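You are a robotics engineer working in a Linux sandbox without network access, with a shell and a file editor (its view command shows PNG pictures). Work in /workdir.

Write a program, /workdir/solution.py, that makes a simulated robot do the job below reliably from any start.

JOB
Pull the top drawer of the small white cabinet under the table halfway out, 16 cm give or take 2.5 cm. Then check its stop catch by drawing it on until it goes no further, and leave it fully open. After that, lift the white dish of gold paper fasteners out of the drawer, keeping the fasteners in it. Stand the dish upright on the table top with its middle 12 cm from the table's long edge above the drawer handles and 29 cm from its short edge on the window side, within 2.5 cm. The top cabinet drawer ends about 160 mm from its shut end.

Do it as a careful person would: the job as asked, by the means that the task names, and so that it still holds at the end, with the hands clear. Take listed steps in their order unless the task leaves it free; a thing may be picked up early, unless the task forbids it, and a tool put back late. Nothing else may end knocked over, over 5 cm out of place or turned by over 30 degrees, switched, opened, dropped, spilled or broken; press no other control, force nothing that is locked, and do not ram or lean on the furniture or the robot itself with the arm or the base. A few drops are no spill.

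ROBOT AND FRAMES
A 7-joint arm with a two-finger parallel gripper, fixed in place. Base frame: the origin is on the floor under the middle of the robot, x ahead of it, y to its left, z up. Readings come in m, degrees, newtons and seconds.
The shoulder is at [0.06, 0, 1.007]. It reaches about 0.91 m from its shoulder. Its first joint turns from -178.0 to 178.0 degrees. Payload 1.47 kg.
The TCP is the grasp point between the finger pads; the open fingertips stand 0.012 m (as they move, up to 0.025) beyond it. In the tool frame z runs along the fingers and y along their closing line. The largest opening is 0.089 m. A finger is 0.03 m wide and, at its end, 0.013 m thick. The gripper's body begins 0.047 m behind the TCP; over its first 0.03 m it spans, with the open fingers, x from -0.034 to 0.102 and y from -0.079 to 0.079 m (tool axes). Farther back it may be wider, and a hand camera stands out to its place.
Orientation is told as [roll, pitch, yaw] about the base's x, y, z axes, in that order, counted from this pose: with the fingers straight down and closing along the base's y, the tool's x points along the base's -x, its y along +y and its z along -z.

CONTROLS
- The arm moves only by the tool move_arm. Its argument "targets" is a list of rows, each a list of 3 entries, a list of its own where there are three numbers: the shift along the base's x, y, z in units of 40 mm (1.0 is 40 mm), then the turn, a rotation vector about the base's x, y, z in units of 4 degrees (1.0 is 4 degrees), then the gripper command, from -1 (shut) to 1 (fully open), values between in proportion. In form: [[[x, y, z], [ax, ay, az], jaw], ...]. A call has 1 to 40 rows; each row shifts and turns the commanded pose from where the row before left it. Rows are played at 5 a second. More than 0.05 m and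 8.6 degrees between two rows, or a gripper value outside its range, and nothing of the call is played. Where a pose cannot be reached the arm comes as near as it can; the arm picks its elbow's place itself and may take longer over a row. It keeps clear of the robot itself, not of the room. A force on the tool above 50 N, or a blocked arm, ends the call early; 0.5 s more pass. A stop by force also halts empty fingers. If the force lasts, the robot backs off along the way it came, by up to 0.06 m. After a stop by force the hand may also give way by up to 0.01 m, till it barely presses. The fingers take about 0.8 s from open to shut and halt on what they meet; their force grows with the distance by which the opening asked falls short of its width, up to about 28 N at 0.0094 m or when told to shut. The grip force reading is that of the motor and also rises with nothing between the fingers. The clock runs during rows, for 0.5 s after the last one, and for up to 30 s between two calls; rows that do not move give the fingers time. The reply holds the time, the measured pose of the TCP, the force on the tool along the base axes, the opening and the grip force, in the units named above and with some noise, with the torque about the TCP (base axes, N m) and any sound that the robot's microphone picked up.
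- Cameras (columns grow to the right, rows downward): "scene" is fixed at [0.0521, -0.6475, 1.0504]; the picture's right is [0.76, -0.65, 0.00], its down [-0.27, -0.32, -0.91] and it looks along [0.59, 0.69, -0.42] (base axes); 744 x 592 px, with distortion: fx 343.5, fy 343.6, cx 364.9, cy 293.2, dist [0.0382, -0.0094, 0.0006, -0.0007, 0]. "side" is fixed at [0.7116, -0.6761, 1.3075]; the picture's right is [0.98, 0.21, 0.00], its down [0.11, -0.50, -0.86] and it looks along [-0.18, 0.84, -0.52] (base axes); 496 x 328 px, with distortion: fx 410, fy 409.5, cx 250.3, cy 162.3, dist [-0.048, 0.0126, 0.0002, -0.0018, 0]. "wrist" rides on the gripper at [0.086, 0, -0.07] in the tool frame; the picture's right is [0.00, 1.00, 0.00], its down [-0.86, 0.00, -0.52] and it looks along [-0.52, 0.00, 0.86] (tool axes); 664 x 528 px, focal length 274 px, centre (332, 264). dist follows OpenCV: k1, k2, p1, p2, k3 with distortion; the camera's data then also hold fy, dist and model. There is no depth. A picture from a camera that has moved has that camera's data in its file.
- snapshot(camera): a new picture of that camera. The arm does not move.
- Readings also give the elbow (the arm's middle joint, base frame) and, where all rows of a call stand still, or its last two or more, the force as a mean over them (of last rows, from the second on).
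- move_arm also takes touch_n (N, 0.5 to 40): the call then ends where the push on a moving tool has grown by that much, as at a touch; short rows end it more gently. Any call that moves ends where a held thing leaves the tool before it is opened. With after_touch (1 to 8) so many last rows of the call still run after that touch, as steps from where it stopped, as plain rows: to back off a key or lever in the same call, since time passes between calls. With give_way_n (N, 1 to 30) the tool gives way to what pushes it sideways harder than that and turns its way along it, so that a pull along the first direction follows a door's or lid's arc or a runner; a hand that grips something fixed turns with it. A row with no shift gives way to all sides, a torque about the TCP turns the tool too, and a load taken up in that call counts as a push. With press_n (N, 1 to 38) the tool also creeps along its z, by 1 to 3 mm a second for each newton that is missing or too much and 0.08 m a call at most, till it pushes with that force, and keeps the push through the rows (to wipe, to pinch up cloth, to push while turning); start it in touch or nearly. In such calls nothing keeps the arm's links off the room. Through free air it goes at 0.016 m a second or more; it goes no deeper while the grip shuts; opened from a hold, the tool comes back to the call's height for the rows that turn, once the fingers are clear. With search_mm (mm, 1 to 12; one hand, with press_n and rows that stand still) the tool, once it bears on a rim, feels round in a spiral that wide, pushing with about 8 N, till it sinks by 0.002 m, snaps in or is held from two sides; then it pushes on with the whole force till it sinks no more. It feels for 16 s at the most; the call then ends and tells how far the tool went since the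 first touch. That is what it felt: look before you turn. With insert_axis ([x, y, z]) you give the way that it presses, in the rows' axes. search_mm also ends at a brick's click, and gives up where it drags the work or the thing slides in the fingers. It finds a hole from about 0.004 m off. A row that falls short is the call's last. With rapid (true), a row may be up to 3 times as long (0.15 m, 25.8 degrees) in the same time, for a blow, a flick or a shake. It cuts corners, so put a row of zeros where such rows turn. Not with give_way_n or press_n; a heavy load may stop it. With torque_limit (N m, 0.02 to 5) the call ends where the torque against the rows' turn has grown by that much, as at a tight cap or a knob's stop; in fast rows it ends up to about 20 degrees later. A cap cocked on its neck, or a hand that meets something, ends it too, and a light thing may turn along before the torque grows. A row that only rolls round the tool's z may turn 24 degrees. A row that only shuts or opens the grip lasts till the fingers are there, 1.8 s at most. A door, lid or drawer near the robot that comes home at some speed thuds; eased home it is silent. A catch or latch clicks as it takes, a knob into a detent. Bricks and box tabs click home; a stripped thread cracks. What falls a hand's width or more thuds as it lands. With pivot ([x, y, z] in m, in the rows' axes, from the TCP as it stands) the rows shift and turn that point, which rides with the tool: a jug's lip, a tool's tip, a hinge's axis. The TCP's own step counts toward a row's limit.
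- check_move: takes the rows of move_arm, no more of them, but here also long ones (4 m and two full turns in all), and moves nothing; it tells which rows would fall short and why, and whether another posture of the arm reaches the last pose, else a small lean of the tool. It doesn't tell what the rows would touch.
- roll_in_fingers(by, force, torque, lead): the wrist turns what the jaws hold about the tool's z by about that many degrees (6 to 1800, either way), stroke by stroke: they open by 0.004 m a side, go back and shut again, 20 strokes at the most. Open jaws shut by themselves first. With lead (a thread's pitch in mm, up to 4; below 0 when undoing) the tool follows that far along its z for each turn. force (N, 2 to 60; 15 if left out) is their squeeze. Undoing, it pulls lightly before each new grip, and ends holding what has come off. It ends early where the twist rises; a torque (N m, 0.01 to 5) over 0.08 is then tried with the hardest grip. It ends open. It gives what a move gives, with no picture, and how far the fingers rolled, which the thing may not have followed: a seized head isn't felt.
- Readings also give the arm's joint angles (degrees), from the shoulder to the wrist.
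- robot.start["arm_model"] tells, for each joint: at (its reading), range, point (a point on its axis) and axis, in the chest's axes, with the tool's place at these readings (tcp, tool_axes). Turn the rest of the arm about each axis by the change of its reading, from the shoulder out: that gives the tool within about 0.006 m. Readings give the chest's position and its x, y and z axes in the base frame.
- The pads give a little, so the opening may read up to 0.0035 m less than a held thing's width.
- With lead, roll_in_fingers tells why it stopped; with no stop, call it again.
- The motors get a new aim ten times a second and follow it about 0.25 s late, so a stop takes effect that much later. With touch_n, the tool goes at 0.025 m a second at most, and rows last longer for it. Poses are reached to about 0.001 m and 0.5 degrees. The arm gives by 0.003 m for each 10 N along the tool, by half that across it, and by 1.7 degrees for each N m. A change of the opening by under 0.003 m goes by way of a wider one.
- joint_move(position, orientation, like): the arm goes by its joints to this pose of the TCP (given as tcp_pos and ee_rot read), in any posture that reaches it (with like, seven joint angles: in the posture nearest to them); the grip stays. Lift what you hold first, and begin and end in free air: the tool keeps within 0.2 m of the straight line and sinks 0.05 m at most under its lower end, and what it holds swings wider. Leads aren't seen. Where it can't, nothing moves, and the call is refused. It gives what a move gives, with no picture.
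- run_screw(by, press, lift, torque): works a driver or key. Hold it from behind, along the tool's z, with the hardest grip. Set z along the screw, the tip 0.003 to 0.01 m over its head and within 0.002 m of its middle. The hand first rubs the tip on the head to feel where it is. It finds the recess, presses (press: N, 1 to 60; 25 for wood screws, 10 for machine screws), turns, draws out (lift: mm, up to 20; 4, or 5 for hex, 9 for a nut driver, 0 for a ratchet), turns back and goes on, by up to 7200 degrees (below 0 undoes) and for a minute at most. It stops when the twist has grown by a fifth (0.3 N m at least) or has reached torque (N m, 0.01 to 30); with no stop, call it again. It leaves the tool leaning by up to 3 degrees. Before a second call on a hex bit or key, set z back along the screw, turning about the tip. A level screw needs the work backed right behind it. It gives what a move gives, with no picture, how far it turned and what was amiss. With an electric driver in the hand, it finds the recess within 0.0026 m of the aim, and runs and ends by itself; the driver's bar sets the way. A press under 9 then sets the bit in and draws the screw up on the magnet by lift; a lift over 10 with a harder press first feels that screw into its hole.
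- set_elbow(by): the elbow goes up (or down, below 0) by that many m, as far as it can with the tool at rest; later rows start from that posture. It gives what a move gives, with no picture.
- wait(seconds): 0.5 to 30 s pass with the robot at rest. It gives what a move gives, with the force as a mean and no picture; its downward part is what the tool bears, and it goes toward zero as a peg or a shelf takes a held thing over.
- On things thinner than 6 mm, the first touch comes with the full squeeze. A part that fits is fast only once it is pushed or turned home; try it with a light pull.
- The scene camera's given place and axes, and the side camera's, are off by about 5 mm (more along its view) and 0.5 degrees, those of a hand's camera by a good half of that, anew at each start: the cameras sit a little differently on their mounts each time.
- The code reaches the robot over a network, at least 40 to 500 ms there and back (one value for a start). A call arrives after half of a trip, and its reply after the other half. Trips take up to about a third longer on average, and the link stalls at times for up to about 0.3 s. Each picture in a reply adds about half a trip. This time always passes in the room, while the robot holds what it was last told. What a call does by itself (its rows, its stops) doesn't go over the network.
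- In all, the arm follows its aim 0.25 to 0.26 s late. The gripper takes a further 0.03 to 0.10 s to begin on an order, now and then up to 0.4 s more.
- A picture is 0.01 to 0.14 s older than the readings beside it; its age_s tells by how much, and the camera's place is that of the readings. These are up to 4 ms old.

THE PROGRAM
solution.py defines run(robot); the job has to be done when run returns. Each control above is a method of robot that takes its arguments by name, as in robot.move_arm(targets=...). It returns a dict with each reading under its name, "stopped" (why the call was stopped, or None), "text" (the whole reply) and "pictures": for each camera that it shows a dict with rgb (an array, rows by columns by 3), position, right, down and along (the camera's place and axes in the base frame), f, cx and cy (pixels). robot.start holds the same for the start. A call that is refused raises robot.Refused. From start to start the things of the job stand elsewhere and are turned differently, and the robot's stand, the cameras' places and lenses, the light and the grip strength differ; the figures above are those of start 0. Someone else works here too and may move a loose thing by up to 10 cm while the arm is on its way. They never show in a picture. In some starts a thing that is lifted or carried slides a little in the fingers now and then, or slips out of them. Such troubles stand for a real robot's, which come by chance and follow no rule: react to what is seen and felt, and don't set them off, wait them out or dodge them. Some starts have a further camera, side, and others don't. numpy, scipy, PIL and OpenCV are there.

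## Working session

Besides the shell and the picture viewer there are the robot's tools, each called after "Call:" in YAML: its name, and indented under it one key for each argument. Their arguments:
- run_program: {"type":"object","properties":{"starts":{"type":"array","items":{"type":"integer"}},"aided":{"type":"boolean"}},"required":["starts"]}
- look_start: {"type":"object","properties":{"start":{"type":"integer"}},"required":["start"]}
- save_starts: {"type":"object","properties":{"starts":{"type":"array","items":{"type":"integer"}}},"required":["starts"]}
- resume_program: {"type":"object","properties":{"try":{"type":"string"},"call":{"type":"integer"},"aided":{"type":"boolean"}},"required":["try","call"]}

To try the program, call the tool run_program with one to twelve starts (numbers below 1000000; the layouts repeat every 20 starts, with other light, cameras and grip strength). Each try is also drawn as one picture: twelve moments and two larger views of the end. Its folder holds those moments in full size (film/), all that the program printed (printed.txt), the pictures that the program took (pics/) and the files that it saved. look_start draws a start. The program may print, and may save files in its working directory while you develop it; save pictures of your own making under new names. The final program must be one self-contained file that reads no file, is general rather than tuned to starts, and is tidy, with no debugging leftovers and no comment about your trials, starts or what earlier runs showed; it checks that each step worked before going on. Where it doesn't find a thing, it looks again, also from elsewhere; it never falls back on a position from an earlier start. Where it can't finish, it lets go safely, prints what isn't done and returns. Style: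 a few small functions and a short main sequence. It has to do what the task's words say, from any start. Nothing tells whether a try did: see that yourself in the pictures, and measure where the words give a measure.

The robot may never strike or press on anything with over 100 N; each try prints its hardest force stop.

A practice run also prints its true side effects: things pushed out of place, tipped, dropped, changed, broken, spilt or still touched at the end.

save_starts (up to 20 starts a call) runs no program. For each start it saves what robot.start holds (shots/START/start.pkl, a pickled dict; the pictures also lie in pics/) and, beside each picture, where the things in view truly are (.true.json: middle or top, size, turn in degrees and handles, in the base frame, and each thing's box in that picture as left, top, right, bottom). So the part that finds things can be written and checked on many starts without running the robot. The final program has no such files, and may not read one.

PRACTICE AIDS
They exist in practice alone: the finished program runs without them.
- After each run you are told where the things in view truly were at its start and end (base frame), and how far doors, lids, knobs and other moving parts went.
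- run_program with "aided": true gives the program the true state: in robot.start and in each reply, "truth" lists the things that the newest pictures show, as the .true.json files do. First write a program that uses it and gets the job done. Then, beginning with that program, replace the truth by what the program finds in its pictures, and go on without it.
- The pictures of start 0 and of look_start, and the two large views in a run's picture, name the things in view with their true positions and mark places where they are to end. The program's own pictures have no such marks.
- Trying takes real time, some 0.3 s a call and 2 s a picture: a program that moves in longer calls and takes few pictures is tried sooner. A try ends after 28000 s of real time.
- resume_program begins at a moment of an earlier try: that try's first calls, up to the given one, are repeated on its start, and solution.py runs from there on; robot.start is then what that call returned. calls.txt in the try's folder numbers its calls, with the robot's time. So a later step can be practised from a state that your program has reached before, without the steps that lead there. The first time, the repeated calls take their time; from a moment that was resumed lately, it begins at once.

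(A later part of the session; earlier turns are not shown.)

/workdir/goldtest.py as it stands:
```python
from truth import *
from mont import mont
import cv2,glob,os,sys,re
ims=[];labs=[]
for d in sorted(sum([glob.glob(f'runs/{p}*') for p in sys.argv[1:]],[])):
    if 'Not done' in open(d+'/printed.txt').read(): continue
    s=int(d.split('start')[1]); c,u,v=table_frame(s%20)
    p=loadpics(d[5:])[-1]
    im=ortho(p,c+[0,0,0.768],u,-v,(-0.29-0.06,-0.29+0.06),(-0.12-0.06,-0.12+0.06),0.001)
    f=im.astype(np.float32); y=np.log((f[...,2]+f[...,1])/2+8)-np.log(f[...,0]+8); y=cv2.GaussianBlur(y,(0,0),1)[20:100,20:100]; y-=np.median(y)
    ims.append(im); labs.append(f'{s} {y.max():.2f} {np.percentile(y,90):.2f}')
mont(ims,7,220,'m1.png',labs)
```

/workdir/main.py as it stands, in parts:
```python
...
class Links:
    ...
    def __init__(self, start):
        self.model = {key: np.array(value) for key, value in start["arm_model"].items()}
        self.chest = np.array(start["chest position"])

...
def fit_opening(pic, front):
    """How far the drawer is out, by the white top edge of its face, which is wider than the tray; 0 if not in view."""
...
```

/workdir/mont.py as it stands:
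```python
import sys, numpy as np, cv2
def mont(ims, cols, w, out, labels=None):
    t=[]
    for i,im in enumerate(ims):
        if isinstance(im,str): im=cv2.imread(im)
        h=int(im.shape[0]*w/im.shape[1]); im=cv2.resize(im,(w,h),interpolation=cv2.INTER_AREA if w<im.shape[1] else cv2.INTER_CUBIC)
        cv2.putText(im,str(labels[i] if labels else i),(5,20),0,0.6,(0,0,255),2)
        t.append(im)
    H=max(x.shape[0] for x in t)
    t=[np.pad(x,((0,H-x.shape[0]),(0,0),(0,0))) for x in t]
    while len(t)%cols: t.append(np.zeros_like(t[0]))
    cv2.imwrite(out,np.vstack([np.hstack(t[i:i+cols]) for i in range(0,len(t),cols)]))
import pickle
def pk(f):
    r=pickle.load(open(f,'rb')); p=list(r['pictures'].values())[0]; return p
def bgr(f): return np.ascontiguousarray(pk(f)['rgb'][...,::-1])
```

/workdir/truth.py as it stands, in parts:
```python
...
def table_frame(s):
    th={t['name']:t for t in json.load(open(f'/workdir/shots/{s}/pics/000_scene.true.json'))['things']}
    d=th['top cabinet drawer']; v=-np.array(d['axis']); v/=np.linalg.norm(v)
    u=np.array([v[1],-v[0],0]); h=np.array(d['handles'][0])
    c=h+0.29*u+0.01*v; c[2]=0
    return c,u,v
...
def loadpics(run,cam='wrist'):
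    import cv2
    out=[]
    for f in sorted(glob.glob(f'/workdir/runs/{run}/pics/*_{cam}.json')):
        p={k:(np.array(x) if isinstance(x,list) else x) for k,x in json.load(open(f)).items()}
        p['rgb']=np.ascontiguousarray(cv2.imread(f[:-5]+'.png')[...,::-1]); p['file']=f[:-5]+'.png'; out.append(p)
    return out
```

Call:
run_program:
  starts: [2010,2031,2052,2073,2094,2115,2136,2157,2178,2199]

```text
start 2010: the program ran to its end; ended at 164 s after 74 calls; force stops 0; side effects: none; picture: runs/023_start2010/film.png
truly, at the start (base frame, m): top cabinet drawer middle [0.67, 0.232, 0.537], slid to 0.0 (shut 0.0, open 0.315); right front of the table top [0.679, 0.156, 0.76], turned -45.0 degrees; eraser middle [0.813, 0.049, 0.766], turned 25.0 degrees
truly, at the end (base frame, m): top cabinet drawer middle [0.447, 0.009, 0.537], slid to 0.315 (shut 0.0, open 0.315); bead dish middle [0.648, 0.215, 0.778], turned -72.0 degrees; right front of the table top [0.679, 0.156, 0.76], turned -45.0 degrees; paper fastener middle [0.634, 0.219, 0.772], turned -72.0 degrees; paper fastener middle [0.652, 0.203, 0.772], turned -72.0 degrees; paper fastener middle [0.658, 0.226, 0.772], turned -73.0 degrees; eraser middle [0.813, 0.049, 0.766], turned 25.0 degrees; stud pot middle [0.641, 0.451, 0.769], turned -45.0 degrees; gift tag middle [0.781, 0.378, 0.761], turned -39.0 degrees; embossing folder middle [0.894, 0.286, 0.822], turned to -0.0 degrees (shut 0.0, open 100.0); press bed middle [0.901, 0.293, 0.816], slid to 0.0 (shut 0.0, open 0.172); stud pot lid middle [0.715, 0.447, 0.764], turned -45.0 degrees
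truly, parts that move: top cabinet drawer slides from 0 (shut) to 315 (open) mm: 0 at the start, 0 to 315 on the way, 315 at the end; embossing folder turns from 0 (shut) to 100 (open) degrees: -0 at the start, -0 to -0 on the way, -0 at the end; press bed slides from 0 (shut) to 172 (open) mm: 0 at the start, 0 to 0 on the way, 0 at the end; second cabinet drawer slides from 0 (shut) to 315 (open) mm: 0 at the start, 0 to 0 on the way, 0 at the end; third cabinet drawer slides from 0 (shut) to 315 (open) mm: 0 at the start, 0 to 0 on the way, 0 at the end; fourth cabinet drawer slides from 0 (shut) to 315 (open) mm: 0 at the start, 0 to 0 on the way, 0 at the end; fifth cabinet drawer slides from 0 (shut) to 315 (open) mm: 0 at the start, 0 to 0 on the way, 0 at the end; tweezers leaf turns from 0 (shut) to 5 (open) degrees: -0 at the start, -0 to -0 on the way, -0 at the end

start 2031: the program ran to its end; ended at 155 s after 74 calls; force stops 0; side effects: none; picture: runs/023_start2031/film.png
truly, at the start (base frame, m): top cabinet drawer middle [0.705, 0.267, 0.537], slid to 0.0 (shut 0.0, open 0.315); right front of the table top [0.714, 0.191, 0.76], turned -45.0 degrees
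truly, at the end (base frame, m): top cabinet drawer middle [0.483, 0.044, 0.537], slid to 0.315 (shut 0.0, open 0.315); bead dish middle [0.677, 0.254, 0.778], turned -158.0 degrees; right front of the table top [0.714, 0.191, 0.76], turned -45.0 degrees; paper fastener middle [0.665, 0.249, 0.772], turned -158.0 degrees; paper fastener middle [0.688, 0.246, 0.772], turned -158.0 degrees; paper fastener middle [0.678, 0.268, 0.772], turned -158.0 degrees; eraser middle [0.848, 0.085, 0.766], turned 25.0 degrees; stud pot middle [0.676, 0.486, 0.769], turned -45.0 degrees; gift tag middle [0.817, 0.414, 0.761], turned -39.0 degrees; embossing folder middle [0.929, 0.321, 0.822], turned to -0.0 degrees (shut 0.0, open 100.0); press bed middle [0.937, 0.329, 0.816], slid to 0.0 (shut 0.0, open 0.172); stud pot lid middle [0.75, 0.483, 0.764], turned -45.0 degrees
truly, parts that move: top cabinet drawer slides from 0 (shut) to 315 (open) mm: 0 at the start, 0 to 315 on the way, 315 at the end; embossing folder turns from 0 (shut) to 100 (open) degrees: -0 at the start, -0 to -0 on the way, -0 at the end; press bed slides from 0 (shut) to 172 (open) mm: 0 at the start, 0 to 0 on the way, 0 at the end; second cabinet drawer slides from 0 (shut) to 315 (open) mm: 0 at the start, 0 to 0 on the way, 0 at the end; third cabinet drawer slides from 0 (shut) to 315 (open) mm: 0 at the start, 0 to 0 on the way, 0 at the end; fourth cabinet drawer slides from 0 (shut) to 315 (open) mm: 0 at the start, 0 to 0 on the way, 0 at the end; fifth cabinet drawer slides from 0 (shut) to 315 (open) mm: 0 at the start, 0 to 0 on the way, 0 at the end; press crank turns from 0 (shut) to 1080 (open) degrees: 0 at the start, 0 to 0 on the way, 0 at the end

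start 2052: the program ran to its end; ended at 154 s after 74 calls; force stops 0; side effects: none; picture: runs/023_start2052/film.png
truly, at the start (base frame, m): top cabinet drawer middle [0.688, -0.31, 0.537], slid to 0.0 (shut 0.0, open 0.315); right front of the table top [0.64, -0.37, 0.76], turned -90.0 degrees
truly, at the end (base frame, m): top cabinet drawer middle [0.373, -0.31, 0.537], slid to 0.315 (shut 0.0, open 0.315); bead dish middle [0.666, -0.309, 0.778], turned -107.0 degrees; right front of the table top [0.64, -0.37, 0.76], turned -90.0 degrees; paper fastener middle [0.658, -0.299, 0.772], turned -111.0 degrees; paper fastener middle [0.663, -0.322, 0.772], turned -108.0 degrees; paper fastener middle [0.681, -0.307, 0.772], turned -110.0 degrees; eraser middle [0.66, -0.54, 0.766], turned -20.0 degrees; gift tag middle [0.87, -0.285, 0.761], turned -84.0 degrees; embossing folder middle [0.884, -0.43, 0.822], turned to -0.0 degrees (shut 0.0, open 100.0); stud pot middle [0.822, -0.134, 0.769], turned -90.0 degrees; press bed middle [0.895, -0.43, 0.816], slid to 0.0 (shut 0.0, open 0.172); stud pot lid middle [0.872, -0.189, 0.764], turned -90.0 degrees
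truly, parts that move: top cabinet drawer slides from 0 (shut) to 315 (open) mm: 0 at the start, 0 to 315 on the way, 315 at the end; embossing folder turns from 0 (shut) to 100 (open) degrees: -0 at the start, -0 to -0 on the way, -0 at the end; press bed slides from 0 (shut) to 172 (open) mm: 0 at the start, 0 to 0 on the way, 0 at the end; second cabinet drawer slides from 0 (shut) to 315 (open) mm: 0 at the start, 0 to 0 on the way, 0 at the end; third cabinet drawer slides from 0 (shut) to 315 (open) mm: 0 at the start, 0 to 0 on the way, 0 at the end; fourth cabinet drawer slides from 0 (shut) to 315 (open) mm: 0 at the start, 0 to 0 on the way, 0 at the end; fifth cabinet drawer slides from 0 (shut) to 315 (open) mm: 0 at the start, 0 to 0 on the way, 0 at the end; tweezers leaf turns from 0 (shut) to 5 (open) degrees: -0 at the start, -0 to -0 on the way, -0 at the end

start 2073: the program ran to its end; ended at 185 s after 75 calls; force stops 0; side effects: none; picture: runs/023_start2073/film.png
truly, at the start (base frame, m): top cabinet drawer middle [0.705, 0.197, 0.537], slid to 0.0 (shut 0.0, open 0.315); right front of the table top [0.714, 0.12, 0.76], turned -45.0 degrees
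truly, at the end (base frame, m): top cabinet drawer middle [0.483, -0.026, 0.537], slid to 0.315 (shut 0.0, open 0.315); bead dish middle [0.688, 0.184, 0.778], turned -49.0 degrees; right front of the table top [0.714, 0.12, 0.76], turned -45.0 degrees; paper fastener middle [0.677, 0.186, 0.772], turned -52.0 degrees; paper fastener middle [0.697, 0.178, 0.772], turned -49.0 degrees; paper fastener middle [0.695, 0.203, 0.772], turned -50.0 degrees; eraser middle [0.849, 0.014, 0.766], turned 25.0 degrees; gift tag middle [0.817, 0.343, 0.761], turned -39.0 degrees; stud pot middle [0.676, 0.416, 0.769], turned -45.0 degrees; embossing folder middle [0.929, 0.251, 0.822], turned to -0.0 degrees (shut 0.0, open 100.0); press bed middle [0.937, 0.258, 0.816], slid to 0.0 (shut 0.0, open 0.172); stud pot lid middle [0.75, 0.412, 0.764], turned -45.0 degrees
truly, parts that move: top cabinet drawer slides from 0 (shut) to 315 (open) mm: 0 at the start, 0 to 315 on the way, 315 at the end; embossing folder turns from 0 (shut) to 100 (open) degrees: -0 at the start, -0 to -0 on the way, -0 at the end; press bed slides from 0 (shut) to 172 (open) mm: 0 at the start, 0 to 0 on the way, 0 at the end; second cabinet drawer slides from 0 (shut) to 315 (open) mm: 0 at the start, 0 to 0 on the way, 0 at the end; third cabinet drawer slides from 0 (shut) to 315 (open) mm: 0 at the start, 0 to 0 on the way, 0 at the end; fourth cabinet drawer slides from 0 (shut) to 315 (open) mm: 0 at the start, 0 to 0 on the way, 0 at the end; fifth cabinet drawer slides from 0 (shut) to 315 (open) mm: 0 at the start, 0 to 0 on the way, 0 at the end; press crank turns from 0 (shut) to 1080 (open) degrees: 0 at the start, 0 to 0 on the way, 0 at the end

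start 2094: the program ran to its end; ended at 147 s after 74 calls; force stops 0; side effects: none; picture: runs/023_start2094/film.png
truly, at the start (base frame, m): top cabinet drawer middle [0.705, 0.267, 0.537], slid to 0.0 (shut 0.0, open 0.315); right front of the table top [0.714, 0.191, 0.76], turned -45.0 degrees; pick-up tool cap middle [0.569, 0.625, 0.768], turned 25.0 degrees; tweezers middle [0.617, 0.597, 0.767], turned 10.0 degrees; stud pot middle [0.676, 0.486, 0.769], turned -45.0 degrees; tweezers leaf middle [0.623, 0.591, 0.767], turned to -0.0 degrees (shut 0.0, open 5.0); pick-up tool middle [0.545, 0.674, 0.768], turned 25.0 degrees; white card middle [0.532, 0.683, 0.762]
truly, at the end (base frame, m): top cabinet drawer middle [0.483, 0.044, 0.537], slid to 0.315 (shut 0.0, open 0.315); bead dish middle [0.683, 0.251, 0.778], turned -68.0 degrees; right front of the table top [0.714, 0.191, 0.76], turned -45.0 degrees; paper fastener middle [0.669, 0.254, 0.772], turned -68.0 degrees; paper fastener middle [0.688, 0.241, 0.772], turned -68.0 degrees; paper fastener middle [0.691, 0.264, 0.772], turned -68.0 degrees; eraser middle [0.848, 0.085, 0.766], turned 25.0 degrees; stud pot middle [0.676, 0.486, 0.769], turned -45.0 degrees; gift tag middle [0.817, 0.414, 0.761], turned -39.0 degrees; embossing folder middle [0.929, 0.321, 0.822], turned to -0.0 degrees (shut 0.0, open 100.0); press bed middle [0.937, 0.329, 0.816], slid to 0.0 (shut 0.0, open 0.172); stud pot lid middle [0.75, 0.483, 0.764], turned -45.0 degrees
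truly, parts that move: top cabinet drawer slides from 0 (shut) to 315 (open) mm: 0 at the start, 0 to 315 on the way, 315 at the end; tweezers leaf turns from 0 (shut) to 5 (open) degrees: -0 at the start, -0 to -0 on the way, -0 at the end; embossing folder turns from 0 (shut) to 100 (open) degrees: -0 at the start, -0 to -0 on the way, -0 at the end; press bed slides from 0 (shut) to 172 (open) mm: 0 at the start, 0 to 0 on the way, 0 at the end; second cabinet drawer slides from 0 (shut) to 315 (open) mm: 0 at the start, 0 to 0 on the way, 0 at the end; third cabinet drawer slides from 0 (shut) to 315 (open) mm: 0 at the start, 0 to 0 on the way, 0 at the end; fourth cabinet drawer slides from 0 (shut) to 315 (open) mm: 0 at the start, 0 to 0 on the way, 0 at the end; fifth cabinet drawer slides from 0 (shut) to 315 (open) mm: 0 at the start, 0 to 0 on the way, 0 at the end

start 2115: the program ran to its end; ended at 160 s after 74 calls; force stops 0; side effects: none; picture: runs/023_start2115/film.png
truly, at the start (base frame, m): top cabinet drawer middle [0.638, -0.31, 0.537], slid to 0.0 (shut 0.0, open 0.315); right front of the table top [0.59, -0.37, 0.76], turned -90.0 degrees
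truly, at the end (base frame, m): top cabinet drawer middle [0.323, -0.31, 0.537], slid to 0.315 (shut 0.0, open 0.315); bead dish middle [0.611, -0.305, 0.778], turned -87.0 degrees; right front of the table top [0.59, -0.37, 0.76], turned -90.0 degrees; paper fastener middle [0.599, -0.298, 0.772], turned -87.0 degrees; paper fastener middle [0.612, -0.317, 0.772], turned -87.0 degrees; paper fastener middle [0.622, -0.297, 0.772], turned -87.0 degrees; eraser middle [0.61, -0.54, 0.766], turned -20.0 degrees; stud pot middle [0.772, -0.134, 0.769], turned -90.0 degrees; gift tag middle [0.82, -0.285, 0.761], turned -84.0 degrees; embossing folder middle [0.834, -0.43, 0.822], turned to -0.0 degrees (shut 0.0, open 100.0); press bed middle [0.845, -0.43, 0.816], slid to 0.0 (shut 0.0, open 0.172); stud pot lid middle [0.822, -0.189, 0.764], turned -90.0 degrees
truly, parts that move: top cabinet drawer slides from 0 (shut) to 315 (open) mm: 0 at the start, 0 to 315 on the way, 315 at the end; embossing folder turns from 0 (shut) to 100 (open) degrees: -0 at the start, -0 to -0 on the way, -0 at the end; press bed slides from 0 (shut) to 172 (open) mm: 0 at the start, 0 to 0 on the way, 0 at the end; second cabinet drawer slides from 0 (shut) to 315 (open) mm: 0 at the start, 0 to 0 on the way, 0 at the end; third cabinet drawer slides from 0 (shut) to 315 (open) mm: 0 at the start, 0 to 0 on the way, 0 at the end; fourth cabinet drawer slides from 0 (shut) to 315 (open) mm: 0 at the start, 0 to 0 on the way, 0 at the end; fifth cabinet drawer slides from 0 (shut) to 315 (open) mm: 0 at the start, 0 to 0 on the way, 0 at the end; press crank turns from 0 (shut) to 1080 (open) degrees: 0 at the start, 0 to 0 on the way, 0 at the end

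start 2136: the program ran to its end; ended at 147 s after 74 calls; force stops 0; side effects: none; picture: runs/023_start2136/film.png
truly, at the start (base frame, m): top cabinet drawer middle [0.688, -0.01, 0.537], slid to 0.0 (shut 0.0, open 0.315); right front of the table top [0.64, -0.07, 0.76], turned -90.0 degrees; eraser middle [0.66, -0.24, 0.766], turned -20.0 degrees
truly, at the end (base frame, m): top cabinet drawer middle [0.373, -0.01, 0.537], slid to 0.315 (shut 0.0, open 0.315); bead dish middle [0.66, -0.014, 0.778], turned -81.0 degrees; right front of the table top [0.64, -0.07, 0.76], turned -90.0 degrees; paper fastener middle [0.649, -0.008, 0.772], turned -84.0 degrees; paper fastener middle [0.663, -0.026, 0.772], turned -82.0 degrees; paper fastener middle [0.673, -0.006, 0.772], turned -84.0 degrees; eraser middle [0.66, -0.24, 0.766], turned -20.0 degrees; embossing folder middle [0.884, -0.13, 0.822], turned to -0.0 degrees (shut 0.0, open 100.0); gift tag middle [0.87, 0.015, 0.761], turned -84.0 degrees; stud pot middle [0.822, 0.166, 0.769], turned -90.0 degrees; press bed middle [0.895, -0.13, 0.816], slid to 0.0 (shut 0.0, open 0.172); stud pot lid middle [0.872, 0.111, 0.764], turned -90.0 degrees
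truly, parts that move: top cabinet drawer slides from 0 (shut) to 315 (open) mm: 0 at the start, 0 to 315 on the way, 315 at the end; embossing folder turns from 0 (shut) to 100 (open) degrees: -0 at the start, -0 to -0 on the way, -0 at the end; press bed slides from 0 (shut) to 172 (open) mm: 0 at the start, 0 to 0 on the way, 0 at the end; second cabinet drawer slides from 0 (shut) to 315 (open) mm: 0 at the start, 0 to 0 on the way, 0 at the end; third cabinet drawer slides from 0 (shut) to 315 (open) mm: 0 at the start, 0 to 0 on the way, 0 at the end; fourth cabinet drawer slides from 0 (shut) to 315 (open) mm: 0 at the start, 0 to 0 on the way, 0 at the end; fifth cabinet drawer slides from 0 (shut) to 315 (open) mm: 0 at the start, 0 to 0 on the way, 0 at the end; tweezers leaf turns from 0 (shut) to 5 (open) degrees: -0 at the start, -0 to -0 on the way, -0 at the end

start 2157: the program ran to its end; ended at 149 s after 74 calls; force stops 0; side effects: none; picture: runs/023_start2157/film.png
truly, at the start (base frame, m): top cabinet drawer middle [0.741, 0.303, 0.537], slid to 0.0 (shut 0.0, open 0.315); right front of the table top [0.749, 0.227, 0.76], turned -45.0 degrees
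truly, at the end (base frame, m): top cabinet drawer middle [0.518, 0.08, 0.537], slid to 0.315 (shut 0.0, open 0.315); bead dish middle [0.72, 0.283, 0.778], turned -153.0 degrees; right front of the table top [0.749, 0.227, 0.76], turned -45.0 degrees; paper fastener middle [0.708, 0.277, 0.772], turned -153.0 degrees; paper fastener middle [0.731, 0.276, 0.772], turned -153.0 degrees; paper fastener middle [0.718, 0.297, 0.772], turned -153.0 degrees; eraser middle [0.884, 0.121, 0.766], turned 25.0 degrees; gift tag middle [0.852, 0.449, 0.761], turned -39.0 degrees; embossing folder middle [0.964, 0.357, 0.822], turned to -0.0 degrees (shut 0.0, open 100.0); stud pot middle [0.711, 0.522, 0.769], turned -45.0 degrees; press bed middle [0.972, 0.364, 0.816], slid to 0.0 (shut 0.0, open 0.172); stud pot lid middle [0.785, 0.518, 0.764], turned -45.0 degrees
truly, parts that move: top cabinet drawer slides from 0 (shut) to 315 (open) mm: 0 at the start, 0 to 315 on the way, 315 at the end; embossing folder turns from 0 (shut) to 100 (open) degrees: -0 at the start, -0 to -0 on the way, -0 at the end; press bed slides from 0 (shut) to 172 (open) mm: 0 at the start, 0 to 0 on the way, 0 at the end; second cabinet drawer slides from 0 (shut) to 315 (open) mm: 0 at the start, 0 to 0 on the way, 0 at the end; third cabinet drawer slides from 0 (shut) to 315 (open) mm: 0 at the start, 0 to 0 on the way, 0 at the end; fourth cabinet drawer slides from 0 (shut) to 315 (open) mm: 0 at the start, 0 to 0 on the way, 0 at the end; fifth cabinet drawer slides from 0 (shut) to 315 (open) mm: 0 at the start, 0 to 0 on the way, 0 at the end; press crank turns from 0 (shut) to 1080 (open) degrees: 0 at the start, 0 to 0 on the way, 0 at the end

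start 2178: the program ran to its end; ended at 163 s after 74 calls; force stops 0; side effects: none; picture: runs/023_start2178/film.png
truly, at the start (base frame, m): top cabinet drawer middle [0.741, 0.303, 0.537], slid to 0.0 (shut 0.0, open 0.315); right front of the table top [0.749, 0.227, 0.76], turned -45.0 degrees; stud pot middle [0.711, 0.522, 0.769], turned -45.0 degrees; eraser middle [0.884, 0.121, 0.766], turned 25.0 degrees
truly, at the end (base frame, m): top cabinet drawer middle [0.518, 0.08, 0.537], slid to 0.315 (shut 0.0, open 0.315); bead dish middle [0.722, 0.284, 0.778], turned 44.0 degrees; right front of the table top [0.749, 0.227, 0.76], turned -45.0 degrees; paper fastener middle [0.726, 0.27, 0.772], turned 46.0 degrees; paper fastener middle [0.709, 0.287, 0.772], turned 45.0 degrees; paper fastener middle [0.732, 0.292, 0.772], turned 44.0 degrees; eraser middle [0.884, 0.121, 0.766], turned 25.0 degrees; gift tag middle [0.852, 0.449, 0.761], turned -39.0 degrees; stud pot middle [0.711, 0.522, 0.769], turned -45.0 degrees; embossing folder middle [0.964, 0.357, 0.822], turned to -0.0 degrees (shut 0.0, open 100.0); press bed middle [0.972, 0.364, 0.816], slid to 0.0 (shut 0.0, open 0.172); stud pot lid middle [0.785, 0.518, 0.764], turned -45.0 degrees
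truly, parts that move: top cabinet drawer slides from 0 (shut) to 315 (open) mm: 0 at the start, 0 to 315 on the way, 315 at the end; embossing folder turns from 0 (shut) to 100 (open) degrees: -0 at the start, -0 to -0 on the way, -0 at the end; press bed slides from 0 (shut) to 172 (open) mm: 0 at the start, 0 to 0 on the way, 0 at the end; second cabinet drawer slides from 0 (shut) to 315 (open) mm: 0 at the start, 0 to 0 on the way, 0 at the end; third cabinet drawer slides from 0 (shut) to 315 (open) mm: 0 at the start, 0 to 0 on the way, 0 at the end; fourth cabinet drawer slides from 0 (shut) to 315 (open) mm: 0 at the start, 0 to 0 on the way, 0 at the end; fifth cabinet drawer slides from 0 (shut) to 315 (open) mm: 0 at the start, 0 to 0 on the way, 0 at the end; tweezers leaf turns from 0 (shut) to 5 (open) degrees: -0 at the start, -0 to -0 on the way, -0 at the end

start 2199: the program ran to its end; ended at 153 s after 74 calls; force stops 0; side effects: none; picture: runs/023_start2199/film.png
truly, at the start (base frame, m): top cabinet drawer middle [0.302, -0.741, 0.537], slid to 0.0 (shut 0.0, open 0.315); right front of the table top [0.226, -0.749, 0.76], turned -135.0 degrees; stud pot middle [0.522, -0.711, 0.769], turned -135.0 degrees
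truly, at the end (base frame, m): top cabinet drawer middle [0.08, -0.518, 0.537], slid to 0.315 (shut 0.0, open 0.315); bead dish middle [0.285, -0.72, 0.778], turned -146.0 degrees; right front of the table top [0.226, -0.749, 0.76], turned -135.0 degrees; paper fastener middle [0.286, -0.706, 0.772], turned -146.0 degrees; paper fastener middle [0.276, -0.728, 0.772], turned -147.0 degrees; paper fastener middle [0.299, -0.726, 0.772], turned -147.0 degrees; eraser middle [0.12, -0.884, 0.766], turned -65.0 degrees; stud pot middle [0.522, -0.711, 0.769], turned -135.0 degrees; gift tag middle [0.449, -0.852, 0.761], turned -129.0 degrees; embossing folder middle [0.356, -0.964, 0.822], turned to -0.0 degrees (shut 0.0, open 100.0); press bed middle [0.364, -0.972, 0.816], slid to 0.0 (shut 0.0, open 0.172); stud pot lid middle [0.518, -0.785, 0.764], turned -135.0 degrees
truly, parts that move: top cabinet drawer slides from 0 (shut) to 315 (open) mm: 0 at the start, 0 to 315 on the way, 315 at the end; embossing folder turns from 0 (shut) to 100 (open) degrees: -0 at the start, -0 to -0 on the way, -0 at the end; press bed slides from 0 (shut) to 172 (open) mm: 0 at the start, 0 to 0 on the way, 0 at the end; second cabinet drawer slides from 0 (shut) to 315 (open) mm: 0 at the start, 0 to 0 on the way, 0 at the end; third cabinet drawer slides from 0 (shut) to 315 (open) mm: 0 at the start, 0 to 0 on the way, 0 at the end; fourth cabinet drawer slides from 0 (shut) to 315 (open) mm: 0 at the start, 0 to 0 on the way, 0 at the end; fifth cabinet drawer slides from 0 (shut) to 315 (open) mm: 0 at the start, 0 to 0 on the way, 0 at the end; tweezers leaf turns from 0 (shut) to 5 (open) degrees: -0 at the start, -0 to -0 on the way, -0 at the end
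```

```bash
cd /workdir && python3 - <<'E'
import glob, numpy as np
from truth import *
from main import fit_opening
ends={1000:(.758,.247),1021:(.693,.176),1042:(.613,.246),1063:(.729,.207),1084:(.309,.611),1105:(.746,-.047),1126:(.686,.462),1147:(.689,.253),1168:(.307,.663),1189:(.695,.243),
2010:(.648,.215),2031:(.677,.254),2052:(.666,-.309),2073:(.688,.184),2094:(.683,.251),2115:(.611,-.305),2136:(.66,-.014),2157:(.72,.283),2178:(.722,.284),2199:(.285,-.72)}
for s,e in ends.items():
    d=glob.glob(f'runs/02[13]_start{s}')[0]; c,u,v=table_frame(s%20); A=np.column_stack([u,v,[0,0,1]])
    err=np.linalg.norm(np.array(e)-(c-.29*u+.12*v)[:2]); o=[]
    for p in loadpics(d[5:]):
        p['position']=(p['position']-c)@A
        for k in ('right','down','along'): p[k]=p[k]@A
        if abs(p['position'][2]-1.05)<.01 and abs(p['position'][0]+.29)<.08 and p['along'][1]<-.4 and abs(p['along'][0])<.1: o.append(fit_opening(p,np.array([-.29,.028,0])))
    print(s,'dish off %.0f mm'%(err*1000),'halfway %.0f mm'%((o[0]+.315-o[-1])*1000),repr(open(d+'/printed.txt').read()))
E
python3 goldtest.py 021 023; python3 -c "
import cv2; im=cv2.imread('/workdir/m1.png'); cv2.imwrite('/workdir/m1.png',cv2.resize(im,None,fx=.7,fy=.7,interpolation=cv2.INTER_AREA))"; cmp solution.py runs/023_start2199/solution.py && echo final file unchanged
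```

```text
1000 dish off 1 mm halfway 159 mm ''
1021 dish off 7 mm halfway 160 mm ''
1042 dish off 3 mm halfway 160 mm ''
1063 dish off 9 mm halfway 162 mm ''
1084 dish off 1 mm halfway 159 mm ''
1105 dish off 4 mm halfway 158 mm ''
1126 dish off 2 mm halfway 162 mm ''
1147 dish off 6 mm halfway 161 mm ''
1168 dish off 4 mm halfway 162 mm ''
1189 dish off 10 mm halfway 159 mm ''
2010 dish off 4 mm halfway 160 mm ''
2031 dish off 11 mm halfway 161 mm ''
2052 dish off 6 mm halfway 161 mm ''
2073 dish off 7 mm halfway 160 mm ''
2094 dish off 4 mm halfway 161 mm ''
2115 dish off 5 mm halfway 157 mm ''
2136 dish off 4 mm halfway 155 mm ''
2157 dish off 1 mm halfway 159 mm ''
2178 dish off 2 mm halfway 162 mm ''
2199 dish off 2 mm halfway 156 mm ''
final file unchanged
```

View /workdir/m1.png

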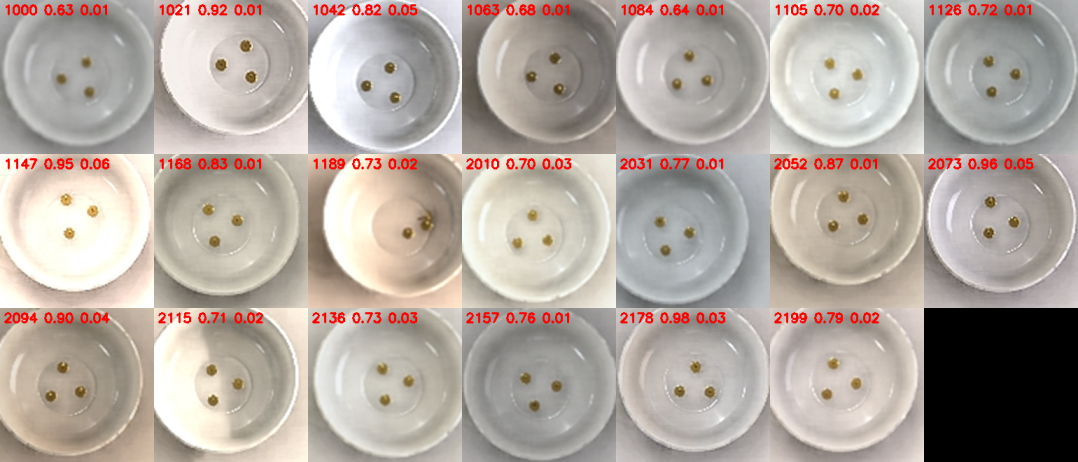

